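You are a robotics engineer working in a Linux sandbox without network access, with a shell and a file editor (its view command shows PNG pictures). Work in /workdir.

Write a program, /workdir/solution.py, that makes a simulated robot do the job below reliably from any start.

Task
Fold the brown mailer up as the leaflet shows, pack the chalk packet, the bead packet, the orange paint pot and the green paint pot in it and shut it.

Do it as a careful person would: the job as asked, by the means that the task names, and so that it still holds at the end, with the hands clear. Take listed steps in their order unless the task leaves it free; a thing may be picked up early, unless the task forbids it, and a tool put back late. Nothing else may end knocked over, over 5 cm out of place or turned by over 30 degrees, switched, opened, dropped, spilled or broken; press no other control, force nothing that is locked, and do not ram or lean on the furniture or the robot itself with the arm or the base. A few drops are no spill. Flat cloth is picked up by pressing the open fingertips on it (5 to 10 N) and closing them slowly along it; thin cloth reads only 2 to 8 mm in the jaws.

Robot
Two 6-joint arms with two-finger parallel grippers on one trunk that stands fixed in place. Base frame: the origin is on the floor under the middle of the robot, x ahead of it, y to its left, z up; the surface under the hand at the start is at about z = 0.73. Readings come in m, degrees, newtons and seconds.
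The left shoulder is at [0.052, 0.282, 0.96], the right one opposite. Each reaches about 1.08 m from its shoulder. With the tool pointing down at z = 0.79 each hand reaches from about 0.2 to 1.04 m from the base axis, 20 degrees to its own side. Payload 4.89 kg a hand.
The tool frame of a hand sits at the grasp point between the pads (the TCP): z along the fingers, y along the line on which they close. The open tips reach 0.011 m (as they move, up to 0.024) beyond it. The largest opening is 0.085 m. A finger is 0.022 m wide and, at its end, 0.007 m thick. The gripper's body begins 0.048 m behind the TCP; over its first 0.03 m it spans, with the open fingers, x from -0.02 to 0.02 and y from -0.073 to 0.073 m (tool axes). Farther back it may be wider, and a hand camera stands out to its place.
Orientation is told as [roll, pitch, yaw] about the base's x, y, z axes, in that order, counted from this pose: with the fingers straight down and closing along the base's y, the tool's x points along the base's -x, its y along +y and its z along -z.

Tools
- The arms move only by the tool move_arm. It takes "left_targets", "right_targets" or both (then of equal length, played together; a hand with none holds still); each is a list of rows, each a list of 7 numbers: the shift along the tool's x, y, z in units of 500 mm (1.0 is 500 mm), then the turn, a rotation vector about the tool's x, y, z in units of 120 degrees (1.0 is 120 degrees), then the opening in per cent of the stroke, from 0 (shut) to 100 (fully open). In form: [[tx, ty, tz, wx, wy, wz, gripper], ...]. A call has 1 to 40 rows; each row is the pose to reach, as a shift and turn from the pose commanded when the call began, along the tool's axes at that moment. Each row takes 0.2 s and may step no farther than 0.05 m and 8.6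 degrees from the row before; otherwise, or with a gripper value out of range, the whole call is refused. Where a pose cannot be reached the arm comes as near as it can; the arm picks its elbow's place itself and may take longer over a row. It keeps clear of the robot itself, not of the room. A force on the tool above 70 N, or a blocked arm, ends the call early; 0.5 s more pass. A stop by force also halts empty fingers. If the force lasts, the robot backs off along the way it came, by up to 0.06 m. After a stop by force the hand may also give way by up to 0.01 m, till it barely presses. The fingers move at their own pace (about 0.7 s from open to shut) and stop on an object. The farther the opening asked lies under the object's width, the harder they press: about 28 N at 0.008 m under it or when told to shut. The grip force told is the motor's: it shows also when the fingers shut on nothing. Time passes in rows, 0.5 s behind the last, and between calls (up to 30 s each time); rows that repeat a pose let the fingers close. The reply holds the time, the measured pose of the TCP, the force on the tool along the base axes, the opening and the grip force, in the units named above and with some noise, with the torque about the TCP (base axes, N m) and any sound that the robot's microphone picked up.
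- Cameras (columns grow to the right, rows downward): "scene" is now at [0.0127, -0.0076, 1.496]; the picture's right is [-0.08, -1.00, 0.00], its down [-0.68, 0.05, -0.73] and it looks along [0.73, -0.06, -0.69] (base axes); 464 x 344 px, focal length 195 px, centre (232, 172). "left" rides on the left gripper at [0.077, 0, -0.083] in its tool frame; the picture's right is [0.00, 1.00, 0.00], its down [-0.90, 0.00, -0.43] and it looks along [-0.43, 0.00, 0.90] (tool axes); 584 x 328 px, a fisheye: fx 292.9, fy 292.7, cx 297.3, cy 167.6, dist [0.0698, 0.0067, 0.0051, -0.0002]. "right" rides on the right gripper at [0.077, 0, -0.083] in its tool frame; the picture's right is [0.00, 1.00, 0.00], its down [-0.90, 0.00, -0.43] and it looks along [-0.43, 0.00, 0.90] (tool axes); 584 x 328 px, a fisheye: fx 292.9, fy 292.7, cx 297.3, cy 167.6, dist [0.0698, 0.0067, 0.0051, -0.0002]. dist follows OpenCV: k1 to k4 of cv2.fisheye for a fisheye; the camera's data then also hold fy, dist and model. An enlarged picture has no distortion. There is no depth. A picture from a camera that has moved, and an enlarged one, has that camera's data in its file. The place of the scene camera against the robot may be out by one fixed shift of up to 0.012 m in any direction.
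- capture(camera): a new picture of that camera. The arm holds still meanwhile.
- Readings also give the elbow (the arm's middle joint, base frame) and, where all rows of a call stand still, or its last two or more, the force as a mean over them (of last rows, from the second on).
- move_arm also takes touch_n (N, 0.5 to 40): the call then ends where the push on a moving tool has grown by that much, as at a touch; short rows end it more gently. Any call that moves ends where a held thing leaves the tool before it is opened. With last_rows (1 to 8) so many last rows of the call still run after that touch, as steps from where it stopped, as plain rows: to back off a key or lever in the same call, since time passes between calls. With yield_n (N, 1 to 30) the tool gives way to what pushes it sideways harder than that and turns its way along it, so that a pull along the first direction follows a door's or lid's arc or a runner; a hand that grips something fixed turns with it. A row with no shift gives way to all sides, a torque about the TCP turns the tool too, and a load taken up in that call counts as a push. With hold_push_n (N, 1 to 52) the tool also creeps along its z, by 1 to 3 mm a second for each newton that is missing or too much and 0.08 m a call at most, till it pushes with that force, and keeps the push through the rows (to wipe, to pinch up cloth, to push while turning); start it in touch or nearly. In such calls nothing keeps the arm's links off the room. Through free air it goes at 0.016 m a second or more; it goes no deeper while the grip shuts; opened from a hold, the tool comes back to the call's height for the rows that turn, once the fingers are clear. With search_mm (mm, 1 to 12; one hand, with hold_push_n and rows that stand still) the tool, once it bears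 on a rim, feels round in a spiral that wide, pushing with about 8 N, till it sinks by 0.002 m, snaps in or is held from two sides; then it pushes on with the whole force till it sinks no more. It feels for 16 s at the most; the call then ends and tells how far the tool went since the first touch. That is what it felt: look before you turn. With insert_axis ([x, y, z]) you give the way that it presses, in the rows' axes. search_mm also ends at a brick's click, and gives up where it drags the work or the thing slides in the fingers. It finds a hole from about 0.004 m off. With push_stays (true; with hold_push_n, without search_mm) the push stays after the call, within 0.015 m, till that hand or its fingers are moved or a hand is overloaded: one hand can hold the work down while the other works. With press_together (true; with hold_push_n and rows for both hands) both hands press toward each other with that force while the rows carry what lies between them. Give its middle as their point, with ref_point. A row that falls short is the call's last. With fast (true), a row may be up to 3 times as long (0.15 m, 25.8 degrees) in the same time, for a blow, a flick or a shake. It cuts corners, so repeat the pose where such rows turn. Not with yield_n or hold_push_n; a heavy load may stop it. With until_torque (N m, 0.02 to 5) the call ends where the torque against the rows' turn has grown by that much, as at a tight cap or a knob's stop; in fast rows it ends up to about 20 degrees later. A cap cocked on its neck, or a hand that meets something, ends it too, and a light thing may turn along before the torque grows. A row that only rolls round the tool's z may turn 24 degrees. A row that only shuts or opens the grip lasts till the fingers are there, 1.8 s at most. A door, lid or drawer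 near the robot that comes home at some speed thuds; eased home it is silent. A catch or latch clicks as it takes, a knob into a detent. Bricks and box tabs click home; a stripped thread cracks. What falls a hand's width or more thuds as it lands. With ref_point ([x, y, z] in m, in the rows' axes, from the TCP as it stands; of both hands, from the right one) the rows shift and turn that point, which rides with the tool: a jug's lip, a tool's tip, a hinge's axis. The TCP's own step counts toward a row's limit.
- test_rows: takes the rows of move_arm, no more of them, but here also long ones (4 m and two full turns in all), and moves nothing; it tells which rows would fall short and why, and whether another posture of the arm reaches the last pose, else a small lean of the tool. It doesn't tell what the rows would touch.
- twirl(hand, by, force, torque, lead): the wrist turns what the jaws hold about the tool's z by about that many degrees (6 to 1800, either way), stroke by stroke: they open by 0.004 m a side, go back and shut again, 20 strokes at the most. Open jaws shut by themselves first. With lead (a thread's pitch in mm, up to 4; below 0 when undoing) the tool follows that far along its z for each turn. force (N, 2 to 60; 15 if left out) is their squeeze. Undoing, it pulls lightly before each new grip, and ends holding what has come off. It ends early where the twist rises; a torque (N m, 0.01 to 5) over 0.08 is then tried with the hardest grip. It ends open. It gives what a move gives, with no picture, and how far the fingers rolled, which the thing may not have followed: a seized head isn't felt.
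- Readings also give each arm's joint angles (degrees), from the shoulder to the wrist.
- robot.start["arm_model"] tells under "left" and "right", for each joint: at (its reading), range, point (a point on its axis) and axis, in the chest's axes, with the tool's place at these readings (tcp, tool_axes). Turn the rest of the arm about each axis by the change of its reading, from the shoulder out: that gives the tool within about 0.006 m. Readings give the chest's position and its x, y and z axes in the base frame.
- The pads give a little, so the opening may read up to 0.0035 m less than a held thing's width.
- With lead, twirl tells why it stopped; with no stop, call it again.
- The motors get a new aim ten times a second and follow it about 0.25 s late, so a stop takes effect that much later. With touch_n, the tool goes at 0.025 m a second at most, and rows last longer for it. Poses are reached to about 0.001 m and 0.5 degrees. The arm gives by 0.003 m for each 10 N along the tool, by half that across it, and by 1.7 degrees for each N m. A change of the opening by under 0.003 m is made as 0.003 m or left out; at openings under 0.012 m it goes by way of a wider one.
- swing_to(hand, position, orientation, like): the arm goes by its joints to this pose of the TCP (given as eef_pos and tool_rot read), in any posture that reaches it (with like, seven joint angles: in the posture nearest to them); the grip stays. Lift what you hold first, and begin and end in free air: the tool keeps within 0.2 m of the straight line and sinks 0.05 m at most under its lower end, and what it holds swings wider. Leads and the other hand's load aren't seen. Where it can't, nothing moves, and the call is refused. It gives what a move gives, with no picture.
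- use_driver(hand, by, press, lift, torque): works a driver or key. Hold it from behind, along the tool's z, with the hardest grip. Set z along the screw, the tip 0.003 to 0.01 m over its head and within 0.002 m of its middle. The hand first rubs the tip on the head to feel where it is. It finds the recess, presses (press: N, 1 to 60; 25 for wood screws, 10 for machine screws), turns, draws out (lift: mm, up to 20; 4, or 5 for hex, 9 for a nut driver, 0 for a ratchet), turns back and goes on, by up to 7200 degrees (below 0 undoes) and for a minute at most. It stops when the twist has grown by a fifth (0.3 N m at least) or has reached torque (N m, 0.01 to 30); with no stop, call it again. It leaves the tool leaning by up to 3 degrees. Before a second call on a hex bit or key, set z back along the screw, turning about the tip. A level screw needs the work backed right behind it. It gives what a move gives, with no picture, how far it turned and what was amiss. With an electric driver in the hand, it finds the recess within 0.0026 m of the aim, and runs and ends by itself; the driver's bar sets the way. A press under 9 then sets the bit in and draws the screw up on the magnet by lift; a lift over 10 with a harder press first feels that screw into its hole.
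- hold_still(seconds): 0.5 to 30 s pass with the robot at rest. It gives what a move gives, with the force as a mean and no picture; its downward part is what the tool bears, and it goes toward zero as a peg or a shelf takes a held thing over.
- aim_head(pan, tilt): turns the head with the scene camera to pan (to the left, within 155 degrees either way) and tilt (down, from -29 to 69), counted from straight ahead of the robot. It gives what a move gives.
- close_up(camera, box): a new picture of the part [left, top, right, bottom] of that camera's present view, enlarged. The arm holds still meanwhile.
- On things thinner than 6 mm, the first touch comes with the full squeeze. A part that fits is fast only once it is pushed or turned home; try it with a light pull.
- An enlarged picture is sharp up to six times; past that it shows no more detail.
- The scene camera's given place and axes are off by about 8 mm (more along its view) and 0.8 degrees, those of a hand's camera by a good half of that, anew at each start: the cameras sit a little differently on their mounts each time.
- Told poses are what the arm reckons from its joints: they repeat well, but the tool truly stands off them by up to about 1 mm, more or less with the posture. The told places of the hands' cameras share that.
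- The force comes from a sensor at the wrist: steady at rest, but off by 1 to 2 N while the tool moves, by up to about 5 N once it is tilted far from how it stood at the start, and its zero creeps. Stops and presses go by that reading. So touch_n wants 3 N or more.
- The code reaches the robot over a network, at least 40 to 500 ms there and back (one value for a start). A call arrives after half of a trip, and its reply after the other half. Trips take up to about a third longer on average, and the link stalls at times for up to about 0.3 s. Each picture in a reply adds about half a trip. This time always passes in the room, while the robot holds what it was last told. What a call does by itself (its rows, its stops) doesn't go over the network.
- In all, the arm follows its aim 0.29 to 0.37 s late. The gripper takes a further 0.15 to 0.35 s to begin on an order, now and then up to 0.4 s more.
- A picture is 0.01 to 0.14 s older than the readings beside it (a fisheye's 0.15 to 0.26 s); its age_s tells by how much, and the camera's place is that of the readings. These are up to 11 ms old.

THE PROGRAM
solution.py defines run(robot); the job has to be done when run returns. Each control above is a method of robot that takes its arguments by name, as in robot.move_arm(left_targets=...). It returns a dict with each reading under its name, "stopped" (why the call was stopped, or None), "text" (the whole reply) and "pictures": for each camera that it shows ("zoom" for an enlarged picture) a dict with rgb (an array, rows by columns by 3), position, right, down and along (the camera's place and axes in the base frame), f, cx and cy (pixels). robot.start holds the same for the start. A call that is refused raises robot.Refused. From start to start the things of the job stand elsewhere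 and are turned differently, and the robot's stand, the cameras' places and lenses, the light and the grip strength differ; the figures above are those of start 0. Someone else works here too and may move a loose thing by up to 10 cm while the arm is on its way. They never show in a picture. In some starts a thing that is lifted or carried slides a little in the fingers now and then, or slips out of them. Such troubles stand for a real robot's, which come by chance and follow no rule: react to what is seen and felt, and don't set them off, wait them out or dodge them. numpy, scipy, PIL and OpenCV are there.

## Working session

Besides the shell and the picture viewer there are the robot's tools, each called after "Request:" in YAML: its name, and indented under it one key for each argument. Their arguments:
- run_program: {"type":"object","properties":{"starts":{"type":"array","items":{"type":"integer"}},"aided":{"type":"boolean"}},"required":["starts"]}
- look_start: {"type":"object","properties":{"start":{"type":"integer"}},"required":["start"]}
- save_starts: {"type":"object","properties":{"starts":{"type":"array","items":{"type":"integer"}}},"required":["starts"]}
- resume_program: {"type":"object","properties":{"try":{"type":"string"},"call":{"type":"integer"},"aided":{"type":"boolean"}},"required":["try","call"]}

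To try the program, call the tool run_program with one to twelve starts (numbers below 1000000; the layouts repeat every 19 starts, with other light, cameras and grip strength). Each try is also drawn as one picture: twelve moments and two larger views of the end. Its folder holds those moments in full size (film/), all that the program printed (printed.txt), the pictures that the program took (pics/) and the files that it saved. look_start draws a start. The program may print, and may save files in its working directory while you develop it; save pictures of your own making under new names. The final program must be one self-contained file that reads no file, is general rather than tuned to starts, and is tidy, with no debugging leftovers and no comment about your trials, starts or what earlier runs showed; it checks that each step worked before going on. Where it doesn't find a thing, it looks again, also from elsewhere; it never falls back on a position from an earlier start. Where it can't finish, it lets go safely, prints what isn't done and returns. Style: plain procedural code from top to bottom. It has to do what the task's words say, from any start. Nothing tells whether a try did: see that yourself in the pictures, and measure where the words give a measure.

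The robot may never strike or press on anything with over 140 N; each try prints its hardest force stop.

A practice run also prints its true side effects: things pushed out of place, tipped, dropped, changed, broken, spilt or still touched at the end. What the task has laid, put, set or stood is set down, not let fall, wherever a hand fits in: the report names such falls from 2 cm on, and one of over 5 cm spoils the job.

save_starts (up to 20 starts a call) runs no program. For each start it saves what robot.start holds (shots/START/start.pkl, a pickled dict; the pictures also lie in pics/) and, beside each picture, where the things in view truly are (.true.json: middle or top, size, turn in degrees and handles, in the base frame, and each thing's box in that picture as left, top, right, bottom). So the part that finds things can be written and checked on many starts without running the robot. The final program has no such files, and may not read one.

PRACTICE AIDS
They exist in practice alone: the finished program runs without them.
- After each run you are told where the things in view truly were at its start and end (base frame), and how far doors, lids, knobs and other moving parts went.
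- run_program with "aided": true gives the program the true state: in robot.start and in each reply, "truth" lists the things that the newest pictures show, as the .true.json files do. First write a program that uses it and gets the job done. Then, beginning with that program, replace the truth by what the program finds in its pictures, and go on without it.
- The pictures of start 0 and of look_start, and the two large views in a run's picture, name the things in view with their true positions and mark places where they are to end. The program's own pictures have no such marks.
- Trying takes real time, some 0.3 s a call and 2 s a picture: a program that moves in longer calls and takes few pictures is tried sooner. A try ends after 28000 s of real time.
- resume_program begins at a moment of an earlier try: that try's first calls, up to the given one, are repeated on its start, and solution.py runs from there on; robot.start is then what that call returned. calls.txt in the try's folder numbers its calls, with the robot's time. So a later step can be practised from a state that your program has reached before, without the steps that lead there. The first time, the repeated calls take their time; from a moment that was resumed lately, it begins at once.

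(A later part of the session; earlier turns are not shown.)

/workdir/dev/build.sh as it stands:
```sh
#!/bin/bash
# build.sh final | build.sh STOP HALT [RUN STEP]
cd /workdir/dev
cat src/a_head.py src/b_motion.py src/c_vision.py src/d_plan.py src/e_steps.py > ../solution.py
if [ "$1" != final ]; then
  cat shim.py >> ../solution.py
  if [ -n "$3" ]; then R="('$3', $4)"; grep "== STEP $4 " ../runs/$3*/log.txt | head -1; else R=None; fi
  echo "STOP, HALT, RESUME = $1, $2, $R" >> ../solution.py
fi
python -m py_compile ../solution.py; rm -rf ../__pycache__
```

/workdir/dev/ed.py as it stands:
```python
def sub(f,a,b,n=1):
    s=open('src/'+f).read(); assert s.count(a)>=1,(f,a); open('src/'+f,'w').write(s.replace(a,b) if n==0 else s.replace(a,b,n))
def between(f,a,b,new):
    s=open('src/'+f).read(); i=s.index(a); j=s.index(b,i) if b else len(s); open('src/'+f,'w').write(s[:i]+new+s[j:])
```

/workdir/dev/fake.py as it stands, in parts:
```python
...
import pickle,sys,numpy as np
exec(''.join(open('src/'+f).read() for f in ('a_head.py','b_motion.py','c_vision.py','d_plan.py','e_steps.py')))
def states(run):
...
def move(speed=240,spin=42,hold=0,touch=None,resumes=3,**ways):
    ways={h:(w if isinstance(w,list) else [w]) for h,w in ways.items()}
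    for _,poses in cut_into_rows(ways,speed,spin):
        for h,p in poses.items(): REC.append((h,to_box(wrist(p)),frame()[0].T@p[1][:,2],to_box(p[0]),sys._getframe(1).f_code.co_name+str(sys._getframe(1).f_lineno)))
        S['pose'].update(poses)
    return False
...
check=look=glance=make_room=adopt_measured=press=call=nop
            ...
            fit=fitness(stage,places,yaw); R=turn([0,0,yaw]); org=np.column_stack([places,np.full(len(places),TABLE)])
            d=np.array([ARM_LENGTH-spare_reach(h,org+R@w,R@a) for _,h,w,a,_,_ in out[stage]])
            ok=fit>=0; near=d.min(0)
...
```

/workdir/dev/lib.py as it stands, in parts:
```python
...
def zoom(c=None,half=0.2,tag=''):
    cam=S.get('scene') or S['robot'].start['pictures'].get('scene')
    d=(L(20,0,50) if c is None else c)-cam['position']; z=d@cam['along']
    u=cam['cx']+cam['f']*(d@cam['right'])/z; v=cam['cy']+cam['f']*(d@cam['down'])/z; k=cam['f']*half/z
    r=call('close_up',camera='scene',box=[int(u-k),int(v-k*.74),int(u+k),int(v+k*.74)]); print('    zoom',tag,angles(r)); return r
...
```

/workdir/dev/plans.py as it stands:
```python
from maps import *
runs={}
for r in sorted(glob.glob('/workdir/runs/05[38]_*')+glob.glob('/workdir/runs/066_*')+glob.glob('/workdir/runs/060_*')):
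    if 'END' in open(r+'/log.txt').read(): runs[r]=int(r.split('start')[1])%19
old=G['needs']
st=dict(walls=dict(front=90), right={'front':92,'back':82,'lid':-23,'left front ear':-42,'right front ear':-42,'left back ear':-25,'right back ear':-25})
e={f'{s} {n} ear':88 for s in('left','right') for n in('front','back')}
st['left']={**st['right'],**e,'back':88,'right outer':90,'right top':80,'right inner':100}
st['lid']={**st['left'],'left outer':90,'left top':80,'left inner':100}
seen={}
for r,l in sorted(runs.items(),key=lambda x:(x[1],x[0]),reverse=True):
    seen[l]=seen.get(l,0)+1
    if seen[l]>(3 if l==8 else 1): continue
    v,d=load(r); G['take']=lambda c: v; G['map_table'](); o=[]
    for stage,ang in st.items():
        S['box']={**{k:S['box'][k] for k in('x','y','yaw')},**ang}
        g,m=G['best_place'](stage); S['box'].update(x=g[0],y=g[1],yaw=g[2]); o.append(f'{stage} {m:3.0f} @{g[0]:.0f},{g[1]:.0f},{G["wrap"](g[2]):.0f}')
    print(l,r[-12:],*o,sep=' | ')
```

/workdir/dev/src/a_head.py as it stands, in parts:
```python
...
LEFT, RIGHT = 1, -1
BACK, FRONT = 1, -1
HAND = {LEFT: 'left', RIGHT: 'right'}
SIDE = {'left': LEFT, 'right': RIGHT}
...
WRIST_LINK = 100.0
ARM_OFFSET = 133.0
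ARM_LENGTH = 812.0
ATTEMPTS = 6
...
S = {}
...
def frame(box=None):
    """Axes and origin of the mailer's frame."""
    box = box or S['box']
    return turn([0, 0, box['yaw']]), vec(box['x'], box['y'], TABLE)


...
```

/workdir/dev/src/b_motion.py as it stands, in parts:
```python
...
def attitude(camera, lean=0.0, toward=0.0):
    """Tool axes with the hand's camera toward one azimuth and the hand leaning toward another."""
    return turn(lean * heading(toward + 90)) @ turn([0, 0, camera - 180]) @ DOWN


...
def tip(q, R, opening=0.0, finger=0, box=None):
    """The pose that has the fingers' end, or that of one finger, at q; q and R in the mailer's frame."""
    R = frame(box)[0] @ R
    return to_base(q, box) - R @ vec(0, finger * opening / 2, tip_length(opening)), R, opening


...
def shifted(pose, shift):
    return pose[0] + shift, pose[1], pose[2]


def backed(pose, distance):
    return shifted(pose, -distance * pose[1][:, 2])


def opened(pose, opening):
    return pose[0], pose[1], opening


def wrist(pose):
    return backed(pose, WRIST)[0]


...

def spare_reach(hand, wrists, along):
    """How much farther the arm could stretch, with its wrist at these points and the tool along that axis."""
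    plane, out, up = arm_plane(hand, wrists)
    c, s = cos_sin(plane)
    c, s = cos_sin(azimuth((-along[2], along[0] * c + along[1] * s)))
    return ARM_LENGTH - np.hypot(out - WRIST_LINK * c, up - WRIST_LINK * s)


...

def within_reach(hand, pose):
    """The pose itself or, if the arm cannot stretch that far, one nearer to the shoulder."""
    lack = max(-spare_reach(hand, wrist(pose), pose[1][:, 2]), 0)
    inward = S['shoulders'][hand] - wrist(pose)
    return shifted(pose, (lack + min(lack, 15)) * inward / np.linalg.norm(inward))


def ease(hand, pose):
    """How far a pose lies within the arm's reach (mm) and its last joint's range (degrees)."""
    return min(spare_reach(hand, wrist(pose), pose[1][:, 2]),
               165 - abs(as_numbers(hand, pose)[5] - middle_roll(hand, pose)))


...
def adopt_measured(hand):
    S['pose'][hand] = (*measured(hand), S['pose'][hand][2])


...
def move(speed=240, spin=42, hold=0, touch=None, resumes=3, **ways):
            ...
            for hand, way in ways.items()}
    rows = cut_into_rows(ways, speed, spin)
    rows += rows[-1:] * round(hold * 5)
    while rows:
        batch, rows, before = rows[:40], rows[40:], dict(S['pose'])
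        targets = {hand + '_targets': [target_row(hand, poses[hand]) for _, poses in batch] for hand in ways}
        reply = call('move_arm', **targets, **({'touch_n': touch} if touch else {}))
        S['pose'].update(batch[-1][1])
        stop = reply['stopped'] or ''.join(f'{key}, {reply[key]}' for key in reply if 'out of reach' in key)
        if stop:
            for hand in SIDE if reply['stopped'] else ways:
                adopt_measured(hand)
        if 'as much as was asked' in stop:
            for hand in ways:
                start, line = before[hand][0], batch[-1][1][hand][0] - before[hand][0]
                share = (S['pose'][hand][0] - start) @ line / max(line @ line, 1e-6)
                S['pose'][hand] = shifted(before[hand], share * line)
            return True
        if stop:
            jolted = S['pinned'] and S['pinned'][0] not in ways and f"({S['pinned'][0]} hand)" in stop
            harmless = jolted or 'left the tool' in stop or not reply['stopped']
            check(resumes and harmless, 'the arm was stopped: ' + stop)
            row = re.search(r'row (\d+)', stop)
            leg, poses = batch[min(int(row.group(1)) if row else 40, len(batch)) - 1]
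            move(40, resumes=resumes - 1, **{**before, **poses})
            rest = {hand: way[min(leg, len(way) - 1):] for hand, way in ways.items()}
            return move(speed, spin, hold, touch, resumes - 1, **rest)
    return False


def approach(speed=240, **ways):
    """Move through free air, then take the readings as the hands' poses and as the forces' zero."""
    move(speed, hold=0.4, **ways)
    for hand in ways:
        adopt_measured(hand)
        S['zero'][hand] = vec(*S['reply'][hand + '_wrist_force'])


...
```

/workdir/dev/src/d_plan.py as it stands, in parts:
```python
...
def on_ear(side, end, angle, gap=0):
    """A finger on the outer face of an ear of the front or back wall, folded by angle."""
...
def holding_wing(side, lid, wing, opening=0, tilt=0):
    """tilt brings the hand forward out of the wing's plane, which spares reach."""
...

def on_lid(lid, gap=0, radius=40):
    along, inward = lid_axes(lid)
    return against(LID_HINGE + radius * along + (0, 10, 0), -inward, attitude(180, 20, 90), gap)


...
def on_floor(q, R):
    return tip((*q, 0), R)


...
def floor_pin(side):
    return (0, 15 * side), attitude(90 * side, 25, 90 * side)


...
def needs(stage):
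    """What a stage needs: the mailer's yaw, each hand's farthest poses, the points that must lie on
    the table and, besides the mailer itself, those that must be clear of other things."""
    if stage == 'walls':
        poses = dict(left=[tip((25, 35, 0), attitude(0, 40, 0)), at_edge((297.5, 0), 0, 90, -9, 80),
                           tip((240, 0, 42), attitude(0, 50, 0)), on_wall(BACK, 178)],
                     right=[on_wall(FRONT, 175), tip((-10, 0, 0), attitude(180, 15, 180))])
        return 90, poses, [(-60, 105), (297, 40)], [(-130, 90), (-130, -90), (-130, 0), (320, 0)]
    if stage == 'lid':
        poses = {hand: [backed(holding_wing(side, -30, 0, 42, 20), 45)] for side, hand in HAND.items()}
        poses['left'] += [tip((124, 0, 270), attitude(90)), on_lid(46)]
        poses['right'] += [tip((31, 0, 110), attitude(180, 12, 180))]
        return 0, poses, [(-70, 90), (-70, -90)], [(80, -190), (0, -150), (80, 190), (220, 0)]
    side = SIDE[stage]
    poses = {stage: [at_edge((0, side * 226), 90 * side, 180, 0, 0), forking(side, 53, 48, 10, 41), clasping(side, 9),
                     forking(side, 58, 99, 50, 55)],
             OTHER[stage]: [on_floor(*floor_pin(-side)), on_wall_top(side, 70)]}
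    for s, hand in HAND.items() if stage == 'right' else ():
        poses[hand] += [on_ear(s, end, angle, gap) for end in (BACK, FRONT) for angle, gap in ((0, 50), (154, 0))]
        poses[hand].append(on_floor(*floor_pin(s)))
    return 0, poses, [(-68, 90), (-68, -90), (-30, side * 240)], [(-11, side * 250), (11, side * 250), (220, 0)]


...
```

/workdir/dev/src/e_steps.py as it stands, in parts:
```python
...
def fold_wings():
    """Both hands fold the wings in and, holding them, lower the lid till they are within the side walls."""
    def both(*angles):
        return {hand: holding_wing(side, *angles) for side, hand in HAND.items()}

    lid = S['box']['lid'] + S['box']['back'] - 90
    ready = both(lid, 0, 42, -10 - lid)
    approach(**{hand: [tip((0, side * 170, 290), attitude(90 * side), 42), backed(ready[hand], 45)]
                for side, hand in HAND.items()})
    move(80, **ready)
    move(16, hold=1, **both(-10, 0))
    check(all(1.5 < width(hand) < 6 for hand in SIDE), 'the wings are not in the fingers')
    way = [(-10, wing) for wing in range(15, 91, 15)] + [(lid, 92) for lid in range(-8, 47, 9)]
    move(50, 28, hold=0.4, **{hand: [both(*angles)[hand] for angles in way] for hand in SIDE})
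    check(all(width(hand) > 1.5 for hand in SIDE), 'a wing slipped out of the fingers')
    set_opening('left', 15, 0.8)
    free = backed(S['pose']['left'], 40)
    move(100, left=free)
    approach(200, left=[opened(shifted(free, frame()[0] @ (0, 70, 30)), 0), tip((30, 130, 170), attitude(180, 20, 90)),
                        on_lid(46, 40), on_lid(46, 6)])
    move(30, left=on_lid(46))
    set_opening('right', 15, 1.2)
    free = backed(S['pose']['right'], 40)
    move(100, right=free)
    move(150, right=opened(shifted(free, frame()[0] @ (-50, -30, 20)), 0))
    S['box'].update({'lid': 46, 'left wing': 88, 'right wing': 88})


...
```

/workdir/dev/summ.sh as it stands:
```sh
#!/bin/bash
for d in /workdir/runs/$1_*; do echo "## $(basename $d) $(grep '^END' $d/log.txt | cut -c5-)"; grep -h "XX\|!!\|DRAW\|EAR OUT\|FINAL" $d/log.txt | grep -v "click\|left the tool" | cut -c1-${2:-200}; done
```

```bash
cd /workdir/runs; grep -H "out of reach" 05[3-9]*/log.txt 06[0-8]*/log.txt 049*/log.txt 050*/log.txt| sed 's/|.*!!/ /; s/approached as far as the arm can//' | cut -c1-230 | head -20; grep -h "PLAN" 0*_start{3,41,60}/log.txt | sort | uniq -c | head -20; grep -c CLAMP 05[3-9]*/log.txt 06*/log.txt | grep -v ":0" | tr '\n' ' '; cat 068_start116/printed.txt 068_start119/printed.txt
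```

```text
053_start27/log.txt:4 8s approach:322<view_from_above<survey:607  {'right hand out of reach, ': 'row 16 (row 16: joint 3 at its end (1 is at the shoulder); short by 0.021 m and 0.0 degrees)'}
053_start27/log.txt:6 10s approach:322<view_from_above<survey:607  {'right hand out of reach, ': 'row 5 (row 5: joint 3 at its end (1 is at the shoulder); short by 0.004 m and 3.0 degrees)'}
053_start29/log.txt:19 38s approach:322<scoop<grip_front  {'right hand out of reach, ': 'row 15 (row 15: joint 3 at its end (1 is at the shoulder); short by 0.032 m and 3.0 degrees)'}
053_start29/log.txt:21 40s approach:322<scoop<grip_front  {'right hand out of reach, ': 'row 3 (row 3: joint 3 at its end (1 is at the shoulder); short by 0.021 m and 1.0 degrees)'}
053_start29/log.txt:23 47s scoop:884<grip_front<make_room:949  {'right hand out of reach, ': 'row 2 (row 2: joint 3 at its end (1 is at the shoulder); short by 0.012 m and 0.0 degrees)'}
054_start46/log.txt:122 335s approach:327<fold_ear:1040  {'left hand out of reach, ': 'row 5 (row 5: joint 3 at its end (1 is at the shoulder); short by 0.01 m and 1.0 degrees)'}
054_start56/log.txt:19 39s approach:327<scoop<grip_front  {'right hand out of reach, ': 'row 15 (row 15: joint 3 at its end (1 is at the shoulder); short by 0.049 m and 5.0 degrees)'}
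054_start56/log.txt:21 40s approach:327<scoop<grip_front  {'right hand out of reach, ': 'row 1 (row 1: joint 3 at its end (1 is at the shoulder); short by 0.011 m and 0.0 degrees)'}
054_start56/log.txt:22 46s scoop:896<grip_front<make_room:967  {'right hand out of reach, ': 'row 3 (row 3: joint 3 at its end (1 is at the shoulder); short by 0.024 m and 1.0 degrees)'}
054_start56/log.txt:24 50s let_go:1320  {'right hand out of reach, ': 'row 3 (row 3: joint 3 at its end (1 is at the shoulder); short by 0.01 m and 0.0 degrees)'}
054_start56/log.txt:25 51s park:342<let_go  {'right hand out of reach, ': 'row 1 (row 1: joint 3 at its end (1 is at the shoulder); short by 0.021 m and 0.0 degrees)'}
054_start56/log.txt:27 52s park:342<make_room:966  {'right hand out of reach, ': 'row 1 (row 1: joint 3 at its end (1 is at the shoulder); short by 0.021 m and 0.0 degrees)'}
054_start56/log.txt:28 53s approach:327<scoop<grip_front  {'right hand out of reach, ': 'row 1 (row 1: joint 3 at its end (1 is at the shoulder); short by 0.011 m and 0.0 degrees)'}
054_start56/log.txt:30 55s approach:327<scoop<grip_front  {'right hand out of reach, ': 'row 1 (row 1: joint 3 at its end (1 is at the shoulder); short by 0.029 m and 1.0 degrees)'}
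054_start56/log.txt:31 59s scoop:896<grip_front<make_room:967  {'right hand out of reach, ': 'row 3 (row 3: joint 3 at its end (1 is at the shoulder); short by 0.04 m and 1.0 degrees)'}
054_start56/log.txt:33 63s let_go:1320  {'right hand out of reach, ': 'row 3 (row 3: joint 3 at its end (1 is at the shoulder); short by 0.01 m and 0.0 degrees)'}
054_start56/log.txt:34 64s park:342<let_go  {'right hand out of reach, ': 'row 1 (row 1: joint 3 at its end (1 is at the shoulder); short by 0.023 m and 0.0 degrees)'}
054_start56/log.txt:36 66s park:342<make_room:966  {'right hand out of reach, ': 'row 1 (row 1: joint 3 at its end (1 is at the shoulder); short by 0.021 m and 0.0 degrees)'}
054_start56/log.txt:37 67s approach:327<scoop<grip_front  {'right hand out of reach, ': 'row 1 (row 1: joint 3 at its end (1 is at the shoulder); short by 0.01 m and 0.0 degrees)'}
054_start56/log.txt:39 68s approach:327<scoop<grip_front  {'right hand out of reach, ': 'row 1 (row 1: joint 3 at its end (1 is at the shoulder); short by 0.03 m and 1.0 degrees)'}
      1    PLAN right now -108 best 35 at [580.  30.   0.]
      1    PLAN right now -122 best 35 at [600.  60.   0.]
      1    PLAN right now -135 best 35 at [590.  50.   0.]
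      1    PLAN right now -141 best 35 at [590.  50.   0.]
      1    PLAN walls now -146 best 35 at [610.  40.  90.]
      1    PLAN walls now -147 best 35 at [610.  40.  90.]
      1    PLAN walls now -182 best 35 at [610.  40.  90.]
      1    PLAN walls now -183 best 35 at [610.  30.  90.]
058_start46/log.txt:2 058_start56/log.txt:6 058_start65/log.txt:2 058_start67/log.txt:3 060_start103/log.txt:2 066_start75/log.txt:5 066_start84/log.txt:2 067_start84/log.txt:3 067_start94/log.txt:7 pack the chalk packet: the chalk packet slipped out of the fingers
pack the chalk packet: the chalk packet slipped out of the fingers
The mailer is folded, packed and shut.
raise the back wall: the flap could not be caught
The mailer is folded, packed and shut.
```

```bash
cd /workdir/dev; python plans.py > plans_old.txt; python - <<'EOF'
from ed import *
sub('a_head.py',"ARM_LENGTH = 812.0","ARM_SPAN = (175.0, 812.0)")
sub('b_motion.py','''def spare_reach(hand, wrists, along):
    """How much farther the arm could stretch, with its wrist at these points and the tool along that axis."""''','''def stretch(hand, wrists, along):
    """How far the arm is stretched, with its wrist at these points and the tool along that axis."""''')
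sub('b_motion.py','''    return ARM_LENGTH - np.hypot(out - WRIST_LINK * c, up - WRIST_LINK * s)
''','''    return np.hypot(out - WRIST_LINK * c, up - WRIST_LINK * s)


def spare_reach(hand, wrists, along):
    """How much farther the arm could stretch or fold, whichever is less."""
    length = stretch(hand, wrists, along)
    return np.minimum(length - ARM_SPAN[0], ARM_SPAN[1] - length)
''')
between('b_motion.py','def within_reach','def ease','''def within_reach(hand, pose):
    """The pose itself or, if the arm cannot stretch or fold that far, a near one that it can reach."""
    length = stretch(hand, wrist(pose), pose[1][:, 2])
    excess = length - np.clip(length, *ARM_SPAN)
    inward = S['shoulders'][hand] - wrist(pose)
    return shifted(pose, (excess + np.clip(excess, -15, 15)) * inward / np.linalg.norm(inward))


''')
between('b_motion.py',"        stop = reply['stopped'] or ''.join","def approach",'''        stop = reply['stopped'] or ''
        short = [hand for hand in ways if any(key.startswith(hand + ' hand out of reach') for key in reply)]
        for hand in SIDE if stop else short:
            adopt_measured(hand)
        if 'as much as was asked' in stop:
            for hand in ways:
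                start, line = before[hand][0], batch[-1][1][hand][0] - before[hand][0]
                share = (S['pose'][hand][0] - start) @ line / max(line @ line, 1e-6)
                S['pose'][hand] = shifted(before[hand], share * line)
            return True
        row = re.search(r'row (\\d+)', stop)
        leg, poses = batch[min(int(row.group(1)) if row else 40, len(batch)) - 1]
        if stop:
            jolted = S['pinned'] and S['pinned'][0] not in ways and f"({S['pinned'][0]} hand)" in stop
            check(resumes and (jolted or 'left the tool' in stop), 'the arm was stopped: ' + stop)
            move(40, resumes=resumes - 1, **{**before, **poses})
        elif short:
            arrived = all(np.linalg.norm(S['pose'][hand][0] - poses[hand][0]) < 5 for hand in short)
            check(resumes if rows else arrived, 'a pose is out of reach')
        if stop or short and rows:
            rest = {hand: way[min(leg, len(way) - 1):] for hand, way in ways.items()}
            return move(speed, spin, hold, touch, resumes - 1, **rest)
    return False


''')
sub('d_plan.py','''        poses = {hand: [backed(holding_wing(side, -30, 0, 42, 20), 45)] for side, hand in HAND.items()}
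''','''        poses = {hand: [backed(holding_wing(side, -30, 0, 42, 20), 45), clear_of_wing(side)]
                 for side, hand in HAND.items()}
''')
sub('d_plan.py','''def on_lid(''','''def clear_of_wing(side):
    """The shut hand after it has let go of a wing that is within the side wall."""
    shift = (0, 70, 30) if side == LEFT else (-50, -30, 20)
    return shifted(backed(holding_wing(side, 46, 92), 40), frame()[0] @ shift)


def on_lid(''')
sub('d_plan.py','''        poses[hand].append(on_floor(*floor_pin(s)))''','''        poses[hand] += [backed(on_ear(s, FRONT, 0, 45), 110), on_floor(*floor_pin(s))]''')
sub('d_plan.py',"each hand's farthest poses","each hand's utmost poses")
sub('e_steps.py','''    free = backed(S['pose']['left'], 40)
    move(100, left=free)
    approach(200, left=[opened(shifted(free, frame()[0] @ (0, 70, 30)), 0), tip((30, 130, 170), attitude(180, 20, 90)),
                        on_lid(46, 40), on_lid(46, 6)])
''','''    move(100, left=backed(S['pose']['left'], 40))
    approach(200, left=[clear_of_wing(LEFT), tip((30, 130, 170), attitude(180, 20, 90)), on_lid(46, 40), on_lid(46, 6)])
''')
sub('e_steps.py','''    free = backed(S['pose']['right'], 40)
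    move(100, right=free)
    move(150, right=opened(shifted(free, frame()[0] @ (-50, -30, 20)), 0))
''','''    move(100, right=backed(S['pose']['right'], 40))
    move(150, right=clear_of_wing(RIGHT))
''')
EOF
grep -n "def between" -A8 ed.py; sed -i 's/ARM_LENGTH-spare_reach(/stretch(/' fake.py; python fake.py | cut -c1-170; python plans.py > plans_new.txt; diff plans_old.txt plans_new.txt; sed -n '/^def move/,/^def approach/p' src/b_motion.py
```

```text
3:def between(f,a,b,new):
4-    s=open('src/'+f).read(); i=s.index(a); j=s.index(b,i) if b else len(s); open('src/'+f,'w').write(s[:i]+new+s[j:])
walls 78 ok 2137 bad 3 | [ 500 -150] 238 s2r[-127   35   31] | [ 540 -150] 280 s2r[-127   35   31] | [ 580 -110] 317 s2r[-236  121  230] | [ 620 -120] 346 s2r[-236  121  
walls 90 ok 2167 bad 0 | [500 210] 286 s2l[40 35 20] | [540  40] 312 s2l[255 147 225] | [580  50] 342 s2l[255 147 225] | [620  50] 373 s2l[255 147 225] | [660  60] 406 s2
walls 102 ok 2091 bad 36 | [500 -20] 227 s4l[242   0  69] | [540  70] 263 s2l[236 133 217] | [580  80] 288 s2l[255 147 225] | [620  80] 316 s2l[255 147 225] | [660  90] 3
right -12 ok 1206 bad 77 | [500 270] 179 s5l[-123  133   31] | [540 120] 169 s5l[-153  166   89] | [580  20] 177 s5r[-168 -183  118] | [620 -20] 179 s5r[-168 -183  118] |
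right 0 ok 1098 bad 90 | [500 390] 183 s5l[-123  133   31] | [540 350] 184 s5l[-123  133   31] | [580 270] 176 s5l[-138  150   60] | [620 100] 175 s5l[-168  183  118] | [
right 12 ok 512 bad 69 | [ 540 -120] 169 s5r[-153 -166   89] | [580 -20] 176 s5l[-168  183  118] | [620  20] 179 s5l[-168  183  118] | [660 100] 175 s5l[-168  183  118]
left -12 ok 2022 bad 30 | [500 310] 226 s11l[-52  88 108] | [540 310] 266 s11l[-52  88 108] | [580 300] 307 s11l[-62  88 140] | [620 300] 346 s11l[-62  88 140] | [ 660 -1
left 0 ok 1955 bad 49 | [500 330] 204 s11l[-52  88 108] | [540 330] 245 s11l[-52  88 108] | [580 330] 286 s11l[-52  88 108] | [620 330] 325 s11l[-62  88 140] | [660 320] 
left 12 ok 1845 bad 73 | [500 360] 188 s11l[-52  88 108] | [540 360] 229 s11l[-52  88 108] | [580 360] 270 s11l[-52  88 108] | [620 340] 311 s11l[-62  88 140] | [660 300]
lid -12 ok 836 bad 95 | [ 500 -150] 168 s18r[-142  -84  168] | [540 120] 175 s17l[-68 147 149] | [580 310] 186 s17l[-80 113 128] | [620 310] 231 s17l[-80  78 113] | [660 
lid 0 ok 819 bad 149 | [ 500 -100] 159 s18r[-142  -84  168] | [ 540 -130] 153 s18r[-142  -84  168] | [ 580 -150] 165 s18r[-145  -79  175] | [620 290] 199 s17l[-68 147 149
lid 12 ok 717 bad 191 | [500 130] 146 s17l[-56 146 154] | [540 170] 152 s17l[-56 146 154] | [ 580 -130] 146 s18r[-145  -79  175] | [620 280] 183 s17l[-68 147 149] | [660 
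def move(speed=240, spin=42, hold=0, touch=None, resumes=3, **ways):
    """Take the named hands through their poses in step, then stand still for hold seconds.

    With touch (N) the one straight move ends at a touch; tells whether it did. The move is taken up again
    after a row out of reach, a thing that left the fingers or a jolt under the pinning hand.
    """
    ways = {hand: [within_reach(hand, pose) for pose in (way if isinstance(way, list) else [way])]
            for hand, way in ways.items()}
    rows = cut_into_rows(ways, speed, spin)
    rows += rows[-1:] * round(hold * 5)
    while rows:
        batch, rows, before = rows[:40], rows[40:], dict(S['pose'])
        targets = {hand + '_targets': [target_row(hand, poses[hand]) for _, poses in batch] for hand in ways}
        reply = call('move_arm', **targets, **({'touch_n': touch} if touch else {}))
        S['pose'].update(batch[-1][1])
        stop = reply['stopped'] or ''
        short = [hand for hand in ways if any(key.startswith(hand + ' hand out of reach') for key in reply)]
        for hand in SIDE if stop else short:
            adopt_measured(hand)
        if 'as much as was asked' in stop:
            for hand in ways:
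                start, line = before[hand][0], batch[-1][1][hand][0] - before[hand][0]
                share = (S['pose'][hand][0] - start) @ line / max(line @ line, 1e-6)
                S['pose'][hand] = shifted(before[hand], share * line)
            return True
        row = re.search(r'row (\d+)', stop)
        leg, poses = batch[min(int(row.group(1)) if row else 40, len(batch)) - 1]
        if stop:
            jolted = S['pinned'] and S['pinned'][0] not in ways and f"({S['pinned'][0]} hand)" in stop
            check(resumes and (jolted or 'left the tool' in stop), 'the arm was stopped: ' + stop)
            move(40, resumes=resumes - 1, **{**before, **poses})
        elif short:
            arrived = all(np.linalg.norm(S['pose'][hand][0] - poses[hand][0]) < 5 for hand in short)
            check(resumes if rows else arrived, 'a pose is out of reach')
        if stop or short and rows:
            rest = {hand: way[min(leg, len(way) - 1):] for hand, way in ways.items()}
            return move(speed, spin, hold, touch, resumes - 1, **rest)
    return False


def approach(speed=240, **ways):
```

```bash
cd /workdir/dev; head -12 maps.py; cat plans_new.txt
```

```text
import pickle,glob,sys,json
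import numpy as np, cv2
from PIL import Image, ImageDraw
src=''.join(open(f'/workdir/dev/src/{n}.py').read() for n in ('a_head','b_motion','c_vision','d_plan','e_steps'))
G={}; exec(src,G); S=G['S']
def load(run):
    with open(run+'/state.pkl','rb') as f:
        pickle.load(f); i,s,d=pickle.load(f)
    p=sorted(glob.glob(run+'/pics/*_scene.png'))[2]
    j=json.load(open(p[:-3]+'json')); j['rgb']=np.array(Image.open(p).convert('RGB'))
    S.clear(); S.update(s)
    return G['as_view']('scene',j,np.eye(3)), d
18 | /066_start75 | walls  35 @810,130,90 | right  24 @760,130,0 | left  35 @780,130,0 | lid   3 @750,150,0
17 | /066_start74 | walls  35 @700,160,90 | right  35 @680,170,0 | left  35 @680,170,0 | lid  35 @680,170,0
16 | /066_start73 | walls  35 @710,140,90 | right  35 @710,140,0 | left  35 @710,140,0 | lid  35 @710,140,0
15 | /066_start72 | walls  35 @720,70,90 | right  35 @720,70,0 | left  35 @720,70,0 | lid  35 @690,90,0
14 | /066_start71 | walls  35 @760,110,90 | right  35 @740,140,0 | left  35 @740,140,0 | lid  30 @720,150,0
13 | /066_start70 | walls  35 @720,200,90 | right  35 @720,220,0 | left  35 @710,220,0 | lid  35 @690,200,0
12 | /066_start69 | walls  35 @710,170,90 | right  35 @680,210,0 | left  35 @680,210,0 | lid  35 @680,210,0
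11 | /066_start68 | walls  35 @740,190,90 | right  35 @700,270,0 | left  35 @680,250,0 | lid  35 @660,240,0
10 | /058_start67 | walls  35 @770,180,90 | right  35 @740,180,0 | left  35 @740,180,0 | lid  35 @710,160,0
9 | /058_start66 | walls  35 @710,110,90 | right  35 @710,180,0 | left  35 @710,180,0 | lid  35 @700,180,0
8 | /066_start84 | walls  27 @810,150,84 | right  13 @770,260,-6 | left  30 @770,150,0 | lid   0 @750,150,0
8 | 060_start103 | walls  27 @800,160,90 | right  15 @760,260,-6 | left  34 @770,150,0 | lid   3 @750,190,-6
8 | /058_start65 | walls  27 @810,150,84 | right  13 @770,260,-6 | left  30 @770,150,0 | lid   0 @750,150,0
7 | /058_start64 | walls  35 @750,10,90 | right  35 @760,70,0 | left  35 @760,70,0 | lid  35 @700,110,0
6 | /058_start63 | walls  35 @710,200,90 | right  35 @710,200,0 | left  35 @710,200,0 | lid  35 @690,200,0
5 | /058_start62 | walls  35 @690,100,90 | right  35 @690,150,0 | left  35 @690,150,0 | lid  35 @690,150,0
4 | /058_start61 | walls  35 @760,40,90 | right  35 @760,60,0 | left  35 @760,60,0 | lid  30 @720,150,0
2 | /066_start78 | walls  35 @720,170,90 | right  35 @720,170,0 | left  35 @720,170,0 | lid  35 @710,160,0
1 | /066_start77 | walls  35 @660,120,90 | right  35 @660,120,0 | left  35 @660,120,0 | lid  35 @660,120,0
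0 | /066_start76 | walls  35 @760,200,90 | right  35 @740,190,0 | left  35 @740,190,0 | lid  31 @720,150,0
```

```bash
cd /workdir/dev; sed -i "s#glob.glob('/workdir/runs/060_\*')#glob.glob('/workdir/runs/060_*')+glob.glob('/workdir/runs/069_*')#" plans.py; python plans.py | grep "^3 "; ./build.sh None False; echo "JOINTS = True" >> ../solution.py
```

```text
3 | 069_start117 | walls  35 @610,30,90 | right  35 @660,120,0 | left  35 @660,120,0 | lid  35 @660,120,0
```

Request:
run_program:
  starts: [117,22,119,118]
  aided: true

```text
start 117: the program ran to its end; ended at 940 s after 342 calls; force stops 0; side effects: none; picture: runs/070_start117/film.png
truly, at the start (base frame, m): brown mailer middle [0.571, 0.035, 0.731], turned -106.0 degrees; chalk packet middle [0.808, -0.258, 0.744], turned -118.0 degrees; brown mailer inside top [0.575, 0.034, 0.733], turned -106.0 degrees; bead packet middle [0.774, -0.322, 0.745], turned -118.0 degrees; orange paint pot middle [0.713, -0.208, 0.746], turned -118.0 degrees; green paint pot middle [0.68, -0.272, 0.746], turned -118.0 degrees; brown mailer left outer wall middle [0.605, 0.154, 0.731], turned to -0.0 degrees (shut 90.0, open 0.0); brown mailer left wall top middle [0.614, 0.188, 0.731], turned to 0.0 degrees (shut 90.0, open 0.0); brown mailer left back ear middle [0.689, 0.12, 0.731], turned to 0.0 degrees (shut 90.0, open 0.0); brown mailer left inner wall middle [0.624, 0.222, 0.731], turned to 0.0 degrees (shut 90.0, open 0.0); brown mailer left front ear middle [0.515, 0.169, 0.731], turned to -0.0 degrees (shut 90.0, open 0.0); brown mailer left lid wing middle [0.774, 0.085, 0.731], turned to 0.0 degrees (shut 90.0, open 0.0); brown mailer back wall middle [0.659, 0.01, 0.731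], turned to -0.0 degrees (shut 90.0, open 0.0); goods tray middle [0.76, -0.273, 0.736], turned -118.0 degrees; brown mailer front wall middle [0.483, 0.059, 0.731], turned to 0.0 degrees (shut 90.0, open 0.0); brown mailer lid middle [0.746, -0.014, 0.731], turned to -0.0 degrees (shut 90.0, open 0.0)
truly, at the end (base frame, m): brown mailer middle [0.665, 0.117, 0.731], turned -90.0 degrees; chalk packet middle [0.673, 0.171, 0.743], turned -89.0 degrees; brown mailer inside top [0.669, 0.117, 0.733], turned -90.0 degrees; bead packet middle [0.672, 0.06, 0.744], turned -92.0 degrees; orange paint pot middle [0.699, 0.116, 0.745], turned -135.0 degrees; green paint pot middle [0.65, 0.116, 0.745], turned -126.0 degrees; brown mailer left wall top middle [0.664, 0.204, 0.797], turned to 79.9 degrees (shut 90.0, open 0.0); brown mailer left front ear middle [0.631, 0.204, 0.763], turned to 89.5 degrees (shut 90.0, open 0.0)
truly, parts that move: brown mailer left outer wall turns from 90 (shut) to 0 (open) degrees: -0 at the start, -0.1 to 90.4 on the way, 89.7 at the end; brown mailer left wall top turns from 90 (shut) to 0 (open) degrees: 0 at the start, -3.2 to 81.2 on the way, 79.9 at the end; brown mailer left back ear turns from 90 (shut) to 0 (open) degrees: 0 at the start, -71.2 to 148.2 on the way, 89.5 at the end; brown mailer left inner wall turns from 90 (shut) to 0 (open) degrees: 0 at the start, -0.1 to 127.1 on the way, 99.6 at the end; brown mailer left front ear turns from 90 (shut) to 0 (open) degrees: -0 at the start, -78.8 to 148.4 on the way, 89.5 at the end; brown mailer left lid wing turns from 90 (shut) to 0 (open) degrees: 0 at the start, 0 to 91.4 on the way, 88.9 at the end; brown mailer back wall turns from 90 (shut) to 0 (open) degrees: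 -0 at the start, -0.1 to 160.5 on the way, 91.1 at the end; brown mailer front wall turns from 90 (shut) to 0 (open) degrees: 0 at the start, 0 to 161.4 on the way, 89.3 at the end
pack the green paint pot: the green paint pot is not in the fingers
The mailer is folded, packed and shut.

start 22: the program ran to its end; ended at 808 s after 334 calls; force stops 0; side effects: none; picture: runs/070_start22/film.png
truly, at the start (base frame, m): brown mailer middle [0.571, 0.035, 0.731], turned -106.0 degrees; chalk packet middle [0.808, -0.258, 0.744], turned -118.0 degrees; brown mailer inside top [0.575, 0.034, 0.733], turned -106.0 degrees; bead packet middle [0.774, -0.322, 0.745], turned -118.0 degrees; orange paint pot middle [0.713, -0.208, 0.746], turned -118.0 degrees; green paint pot middle [0.68, -0.272, 0.746], turned -118.0 degrees; brown mailer left front ear middle [0.515, 0.169, 0.731], turned to -0.0 degrees (shut 90.0, open 0.0); brown mailer left outer wall middle [0.605, 0.154, 0.731], turned to -0.0 degrees (shut 90.0, open 0.0); brown mailer left wall top middle [0.614, 0.188, 0.731], turned to 0.0 degrees (shut 90.0, open 0.0); brown mailer front wall middle [0.483, 0.059, 0.731], turned to 0.0 degrees (shut 90.0, open 0.0); brown mailer left inner wall middle [0.624, 0.222, 0.731], turned to 0.0 degrees (shut 90.0, open 0.0); goods tray middle [0.76, -0.273, 0.736], turned -118.0 degrees; brown mailer left back ear middle [0.689, 0.12, 0.731], turned to 0.0 degrees (shut 90.0, open 0.0); brown mailer back wall middle [0.659, 0.01, 0.731], turned to -0.0 degrees (shut 90.0, open 0.0); brown mailer right front ear middle [0.454, -0.05, 0.731], turned to -0.0 degrees (shut 90.0, open 0.0); brown mailer right outer wall middle [0.538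, -0.084, 0.731], turned to -0.0 degrees (shut 90.0, open 0.0)
truly, at the end (base frame, m): brown mailer middle [0.657, 0.119, 0.731], turned -89.0 degrees; chalk packet middle [0.663, 0.175, 0.743], turned -89.0 degrees; brown mailer inside top [0.661, 0.119, 0.733], turned -89.0 degrees; bead packet middle [0.665, 0.062, 0.744], turned -89.0 degrees; orange paint pot middle [0.688, 0.119, 0.745], turned -134.0 degrees; green paint pot middle [0.64, 0.118, 0.745], turned -130.0 degrees; brown mailer left wall top middle [0.655, 0.206, 0.797], turned to 79.6 degrees (shut 90.0, open 0.0); brown mailer left front ear middle [0.622, 0.206, 0.763], turned to 89.5 degrees (shut 90.0, open 0.0)
truly, parts that move: brown mailer left front ear turns from 90 (shut) to 0 (open) degrees: -0 at the start, -78.6 to 148.4 on the way, 89.5 at the end; brown mailer left outer wall turns from 90 (shut) to 0 (open) degrees: -0 at the start, -0.1 to 90.5 on the way, 89.7 at the end; brown mailer left wall top turns from 90 (shut) to 0 (open) degrees: 0 at the start, -3.3 to 80.7 on the way, 79.6 at the end; brown mailer front wall turns from 90 (shut) to 0 (open) degrees: 0 at the start, 0 to 161.3 on the way, 89.3 at the end; brown mailer left inner wall turns from 90 (shut) to 0 (open) degrees: 0 at the start, -0.1 to 126.6 on the way, 99.7 at the end; brown mailer left back ear turns from 90 (shut) to 0 (open) degrees: 0 at the start, -71 to 149.2 on the way, 89.5 at the end; brown mailer back wall turns from 90 (shut) to 0 (open) degrees: -0 at the start, -0 to 160.5 on the way, 91.1 at the end; brown mailer right front ear turns from 90 (shut) to 0 (open) degrees: -0 at the start, -78.6 to 148.4 on the way, 89.5 at the end
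The mailer is folded, packed and shut.

start 119: the program ran to its end; ended at 819 s after 341 calls; force stops 0; side effects: none; picture: runs/070_start119/film.png
truly, at the start (base frame, m): brown mailer middle [0.695, 0.1, 0.731], turned -115.0 degrees; chalk packet middle [0.819, -0.216, 0.744], turned -108.0 degrees; brown mailer inside top [0.698, 0.098, 0.733], turned -115.0 degrees; bead packet middle [0.797, -0.284, 0.745], turned -108.0 degrees; orange paint pot middle [0.718, -0.182, 0.746], turned -108.0 degrees; green paint pot middle [0.695, -0.251, 0.746], turned -108.0 degrees; brown mailer left front ear middle [0.662, 0.242, 0.731], turned to -0.0 degrees (shut 90.0, open 0.0); brown mailer left outer wall middle [0.748, 0.212, 0.731], turned to -0.0 degrees (shut 90.0, open 0.0); brown mailer left wall top middle [0.763, 0.244, 0.731], turned to 0.0 degrees (shut 90.0, open 0.0); brown mailer left inner wall middle [0.778, 0.276, 0.731], turned to 0.0 degrees (shut 90.0, open 0.0); brown mailer front wall middle [0.612, 0.139, 0.731], turned to 0.0 degrees (shut 90.0, open 0.0); brown mailer left back ear middle [0.825, 0.164, 0.731], turned to 0.0 degrees (shut 90.0, open 0.0); brown mailer back wall middle [0.778, 0.061, 0.731], turned to -0.0 degrees (shut 90.0, open 0.0); brown mailer right front ear middle [0.565, 0.036, 0.731], turned to -0.0 degrees (shut 90.0, open 0.0); brown mailer left lid wing middle [0.904, 0.116, 0.731], turned to 0.0 degrees (shut 90.0, open 0.0); brown mailer right outer wall middle [0.642, -0.011, 0.731], turned to -0.0 degrees (shut 90.0, open 0.0)
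truly, at the end (base frame, m): brown mailer middle [0.696, 0.151, 0.731], turned -89.0 degrees; chalk packet middle [0.701, 0.207, 0.743], turned -90.0 degrees; brown mailer inside top [0.7, 0.151, 0.733], turned -89.0 degrees; bead packet middle [0.702, 0.095, 0.744], turned -88.0 degrees; orange paint pot middle [0.728, 0.151, 0.745], turned -127.0 degrees; green paint pot middle [0.681, 0.151, 0.745], turned -122.0 degrees; brown mailer left wall top middle [0.694, 0.239, 0.797], turned to 79.3 degrees (shut 90.0, open 0.0); brown mailer left front ear middle [0.661, 0.238, 0.763], turned to 89.5 degrees (shut 90.0, open 0.0); brown mailer left outer wall middle [0.694, 0.242, 0.764], turned to 89.7 degrees (shut 90.0, open 0.0)
truly, parts that move: brown mailer left front ear turns from 90 (shut) to 0 (open) degrees: -0 at the start, -77.7 to 147.4 on the way, 89.5 at the end; brown mailer left outer wall turns from 90 (shut) to 0 (open) degrees: -0 at the start, -0.1 to 90.5 on the way, 89.7 at the end; brown mailer left wall top turns from 90 (shut) to 0 (open) degrees: 0 at the start, -3.3 to 81.2 on the way, 79.3 at the end; brown mailer left inner wall turns from 90 (shut) to 0 (open) degrees: 0 at the start, 0 to 124.9 on the way, 100 at the end; brown mailer front wall turns from 90 (shut) to 0 (open) degrees: 0 at the start, 0 to 161.1 on the way, 89.3 at the end; brown mailer left back ear turns from 90 (shut) to 0 (open) degrees: 0 at the start, -70 to 150.2 on the way, 89.5 at the end; brown mailer back wall turns from 90 (shut) to 0 (open) degrees: -0 at the start, -0 to 160.3 on the way, 91.1 at the end; brown mailer right front ear turns from 90 (shut) to 0 (open) degrees: -0 at the start, -77.7 to 146.3 on the way, 89.5 at the end
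The mailer is folded, packed and shut.

start 118: the program ran to its end; ended at 799 s after 345 calls; force stops 0; side effects: none; picture: runs/070_start118/film.png
truly, at the start (base frame, m): brown mailer middle [0.758, 0.037, 0.731], turned -55.0 degrees; chalk packet middle [0.825, -0.253, 0.744], turned -71.0 degrees; brown mailer inside top [0.761, 0.039, 0.733], turned -55.0 degrees; bead packet middle [0.848, -0.321, 0.745], turned -71.0 degrees; orange paint pot middle [0.724, -0.288, 0.746], turned -71.0 degrees; green paint pot middle [0.747, -0.356, 0.746], turned -71.0 degrees; brown mailer left front ear middle [0.619, 0.079, 0.731], turned to -0.0 degrees (shut 90.0, open 0.0); goods tray middle [0.803, -0.298, 0.736], turned -71.0 degrees; brown mailer left inner wall middle [0.647, 0.197, 0.731], turned to 0.0 degrees (shut 90.0, open 0.0); brown mailer left wall top middle [0.667, 0.168, 0.731], turned to 0.0 degrees (shut 90.0, open 0.0); brown mailer left outer wall middle [0.687, 0.138, 0.731], turned to -0.0 degrees (shut 90.0, open 0.0); brown mailer front wall middle [0.683, -0.015, 0.731], turned to 0.0 degrees (shut 90.0, open 0.0); brown mailer left back ear middle [0.767, 0.182, 0.731], turned to 0.0 degrees (shut 90.0, open 0.0); brown mailer back wall middle [0.833, 0.089, 0.731], turned to -0.0 degrees (shut 90.0, open 0.0); brown mailer right front ear middle [0.748, -0.108, 0.731], turned to -0.0 degrees (shut 90.0, open 0.0)
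truly, at the end (base frame, m): brown mailer middle [0.727, 0.153, 0.731], turned -90.0 degrees; chalk packet middle [0.735, 0.209, 0.743], turned -91.0 degrees; brown mailer inside top [0.731, 0.153, 0.733], turned -90.0 degrees; bead packet middle [0.733, 0.096, 0.744], turned -89.0 degrees; orange paint pot middle [0.76, 0.152, 0.745], turned -83.0 degrees; green paint pot middle [0.713, 0.153, 0.745], turned -77.0 degrees
truly, parts that move: brown mailer left front ear turns from 90 (shut) to 0 (open) degrees: -0 at the start, -78.5 to 148.7 on the way, 89.5 at the end; brown mailer left inner wall turns from 90 (shut) to 0 (open) degrees: 0 at the start, -0.1 to 126.7 on the way, 100 at the end; brown mailer left wall top turns from 90 (shut) to 0 (open) degrees: 0 at the start, -3.1 to 80.7 on the way, 79.3 at the end; brown mailer left outer wall turns from 90 (shut) to 0 (open) degrees: -0 at the start, -0.1 to 90.5 on the way, 89.7 at the end; brown mailer front wall turns from 90 (shut) to 0 (open) degrees: 0 at the start, 0 to 161.3 on the way, 89.4 at the end; brown mailer left back ear turns from 90 (shut) to 0 (open) degrees: 0 at the start, -58.3 to 149.1 on the way, 89.5 at the end; brown mailer back wall turns from 90 (shut) to 0 (open) degrees: -0 at the start, -0 to 156.9 on the way, 91 at the end; brown mailer right front ear turns from 90 (shut) to 0 (open) degrees: -0 at the start, -78.5 to 149 on the way, 89.5 at the end
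The mailer is folded, packed and shut.
```

```bash
cd /workdir/dev; ./summ.sh 070; cd ../runs/068_start119; ls; ls film; grep -v "move_arm$" calls.txt | sed -n 1,40p | tr '\n' ';'; echo; grep -n "STEP [234]" ../070_start119/log.txt; sed -n '/STEP 3/,/STEP 4/p' ../070_start119/log.txt | cut -c1-150
```

```text
## 070_start117 F=89 lfe=90 rfe=90 tk=88 Lid=91 B=91 rbe=90 lbe=90 RI=100 RT=78 RO=90 LI=99 LT=81 LO=90 lw=88 rw=88
XX FAILED pack the green paint pot the green paint pot is not in the fingers
## 070_start118 F=89 lfe=90 rfe=90 tk=88 Lid=92 B=91 rbe=90 lbe=90 RI=99 RT=81 RO=90 LI=99 LT=81 LO=90 rw=88 lw=88
## 070_start119 F=89 lfe=90 rfe=90 tk=88 Lid=91 B=91 rbe=90 lbe=90 RI=100 RT=79 RO=90 LI=99 LT=79 LO=90 rw=88 lw=88
## 070_start22 F=89 lfe=90 rfe=90 tk=88 Lid=91 B=91 rbe=90 lbe=90 RI=99 RT=80 RO=90 LI=99 LT=81 LO=90 lw=88 rw=88
calls.txt
film
film.png
pics
printed.txt
solution.py
00_0s.png
01_37s.png
02_60s.png
03_102s.png
04_157s.png
05_226s.png
06_284s.png
07_402s.png
08_566s.png
09_738s.png
10_822s.png
11_925s.png
2 3.9 s aim_head;3 4.1 s capture;5 8.0 s capture;7 12.1 s capture;10 19.7 s capture;12 23.2 s capture;14 26.7 s capture;16 30.3 s close_up;17 31.1 s capture;20 37.7 s close_up;24 42.9 s close_up;47 102.5 s close_up;58 137.9 s close_up;62 143.0 s close_up;100 231.6 s close_up;102 235.3 s close_up;106 240.4 s close_up;137 327.5 s close_up;146 351.9 s close_up;174 462.1 s close_up;176 466.2 s close_up;180 471.3 s close_up;223 574.0 s close_up;225 577.7 s close_up;229 582.7 s close_up;271 683.7 s close_up;273 685.4 s close_up;275 689.2 s capture;279 696.0 s capture;281 699.3 s close_up;291 719.7 s capture;293 723.6 s close_up;295 727.3 s capture;299 734.0 s capture;301 737.7 s close_up;311 758.3 s capture;313 762.2 s close_up;315 765.7 s capture;319 772.3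 s capture;321 775.1 s close_up;
46:== STEP 2 fold the front wall n=50 t=106 @0.3,1.3,0.2
56:== STEP 3 raise the back wall n=59 t=136 @1.3,1.3,0.2
81:== STEP 4 fold the back wall n=83 t=192 @-1.4,1.8,0.2
== STEP 3 raise the back wall n=59 t=136 @1.3,1.3,0.2
60 142s approach:348<scoop<raise_back:1048 | L(264,0,132.1) w84.7 F(2,-1,1) Jl[-9, 28, 0, 96, 124, 87, -8] rfe=-42   
   LOOK 61 moved 0.9 share 0.90 box 700,110,90.8 err @0.6,0.9,0.2 F=91/93 lfe=-40/-42 rfe=-40/-42
62 144s approach:348<scoop<raise_back:1048 | L(264,-0,11.2) w84.7 F(-0,0,0) Jl[-9, 39, 0, 100, 139, 87, -8] @0.6,0.9,0.2  
63 145s scoop:941<raise_back:1048 | L(264,-0,2.3) w84.7 F(-1,0,-0) Jl[-9, 40, 0, 100, 140, 87, -8]   
64 146s scoop:946<raise_back:1048 | L(264,0,71.9) w84.7 F(-1,1,-1) Jl[-9, 33, 0, 99, 132, 87, -8]   
   LOOK 65 moved 0.1 share 0.89 box 700,110,90.8 err @0.6,0.8,0.2 F=93/93 lfe=-41/-42 rfe=-42/-42
66 151s approach:348<pin<scoop | R(-10,1,16.9) w0.0 F(0,0,1) Jr[25, 54, 0, 69, 130, 76, -65] @0.6,0.8,0.2  
67 153s pin:381<scoop<raise_back:1048 | R(-10,-1,6.0) w0.0 F(0,-0,0) Jr[25, 55, 0, 69, 130, 76, -65]   
68 155s press:371<pin<scoop | R(-10,-1,5.4) w0.0 F(-1,-8,19) Jr[25, 55, 0, 70, 132, 77, -65]   
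69 156s press:371<pin<scoop | R(-10,-0,5.4) w0.0 F(-2,-6,25) Jr[25, 55, 0, 70, 132, 77, -65]   
70 158s scoop:953<raise_back:1048 | L(264,0,4.9) w84.7 F(0,-0,-1) | R F(-2,-6,26) Jl[-9, 40, 0, 100, 140, 87, -8]   
71 161s scoop:954<raise_back:1048 | L(255,0,2.0) w85.6 F(11,0,-0) | R F(-2,-6,25) Jl[-8, 40, 0, 100, 140, 88, -7]   
72 162s scoop:959<raise_back:1048 | L(255,-0,2.0) w85.6 F(11,0,-0) | R F(-3,-6,26) Jl[-8, 40, 0, 100, 140, 88, -7]   
73 164s scoop:959<raise_back:1048 | L(255,0,2.1) w85.3 F(7,-0,1) | R F(-2,-7,25) Jl[-8, 40, 0, 100, 140, 87, -7]   
74 165s scoop:960<raise_back:1048 | L(254,0,17.8) w85.6 F(11,1,-0) | R F(-3,-6,26) Jl[-8, 38, 0, 100, 138, 88, -7] tk=2 Lid=3   
75 166s scoop:953<raise_back:1048 | L(264,-0,4.8) w84.7 F(1,0,-1) | R F(-3,-6,26) Jl[-9, 40, 0, 100, 139, 87, -8] Lid=0   
76 169s scoop:954<raise_back:1048 | L(255,-0,2.0) w85.3 F(7,-0,1) | R F(-2,-6,26) Jl[-8, 40, 0, 100, 140, 87, -7]   
77 170s scoop:959<raise_back:1048 | L(255,-0,1.9) w85.6 F(10,-0,1) | R F(-3,-6,26) Jl[-8, 40, 0, 100, 140, 88, -7]   
78 174s scoop:960<raise_back:1048 | L(217,-0,55.2) w85.3 F(4,-1,1) | R F(-7,-4,26) Jl[-5, 35, 0, 98, 133, 87, -4] tk=68 @-2.4,1.8,0.2  
79 178s scoop:964<raise_back:1048 | L(237,0,39.0) w2.9 F(1,-1,-1) | R F(-7,-3,26) Jl[-6, 35, 0, 99, 134, 90, -5] tk=90   
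80 184s raise_back:1049 | L(28,2,213.9) w2.9 F(-1,4,6) | R F(-6,-4,25) Jl[13, 30, 0, 77, 107, 90, 13] tk=-16 B=87 Lid=19 @-1.4,1.8,0.2  
81 187s raise_back:1051 | L(160,1,184.0) w2.9 F(3,1,5) | R F(-7,-3,26) Jl[2, 26, 0, 89, 114, 90, 2] tk=31 B=44 Lid=16   
82 190s set_opening:355<raise_back:1052 | L(161,1,189.8) w60.3 F(1,0,-2) | R F(-6,-3,26) Jl[2, 26, 0, 89, 114, 91, 2] tk=14 B=47 Lid=8   
83 192s raise_back:1053 | L(179,-0,246.5) w60.3 F(-0,0,-1) | R F(-6,-3,26) Jl[0, 22, 0, 85, 107, 90, 0] B=38 tk=12   
== STEP 4 fold the back wall n=83 t=192 @-1.4,1.8,0.2
```

```bash
cd /workdir/runs/068_start119; sed -n 58,101p calls.txt | awk '{printf "%s:%s ", $1,$2}'; ls pics | grep zoom.png | head -12 | tr '\n' ' '; python - <<'EOF'
import cv2,glob,numpy as np
z=sorted(glob.glob('pics/*zoom.png'))
ims=[cv2.resize(cv2.imread(p),(600,445)) for p in (z[5],z[6],'film/04_157s.png','film/05_226s.png')]
cv2.imwrite('/workdir/dev/v.png',np.vstack([np.hstack(ims[:2]),np.hstack(ims[2:])]))
EOF
```

```text
58:137.9 59:139.9 60:141.4 61:142.8 62:143.0 63:147.7 64:149.3 65:151.1 66:152.5 67:154.5 68:156.9 69:158.3 70:159.7 71:161.5 72:162.7 73:164.9 74:166.2 75:168.8 76:170.2 77:172.2 78:176.9 79:178.9 80:181.1 81:183.7 82:185.3 83:187.1 84:188.5 85:191.3 86:195.1 87:200.1 88:202.1 89:204.3 90:207.1 91:208.9 92:210.3 93:213.1 94:216.9 95:221.6 96:223.6 97:225.6 98:227.4 99:231.4 100:231.6 101:235.1 019_zoom.png 024_zoom.png 029_zoom.png 061_zoom.png 076_zoom.png 080_zoom.png 126_zoom.png 128_zoom.png 133_zoom.png 169_zoom.png 179_zoom.png 212_zoom.png 
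```

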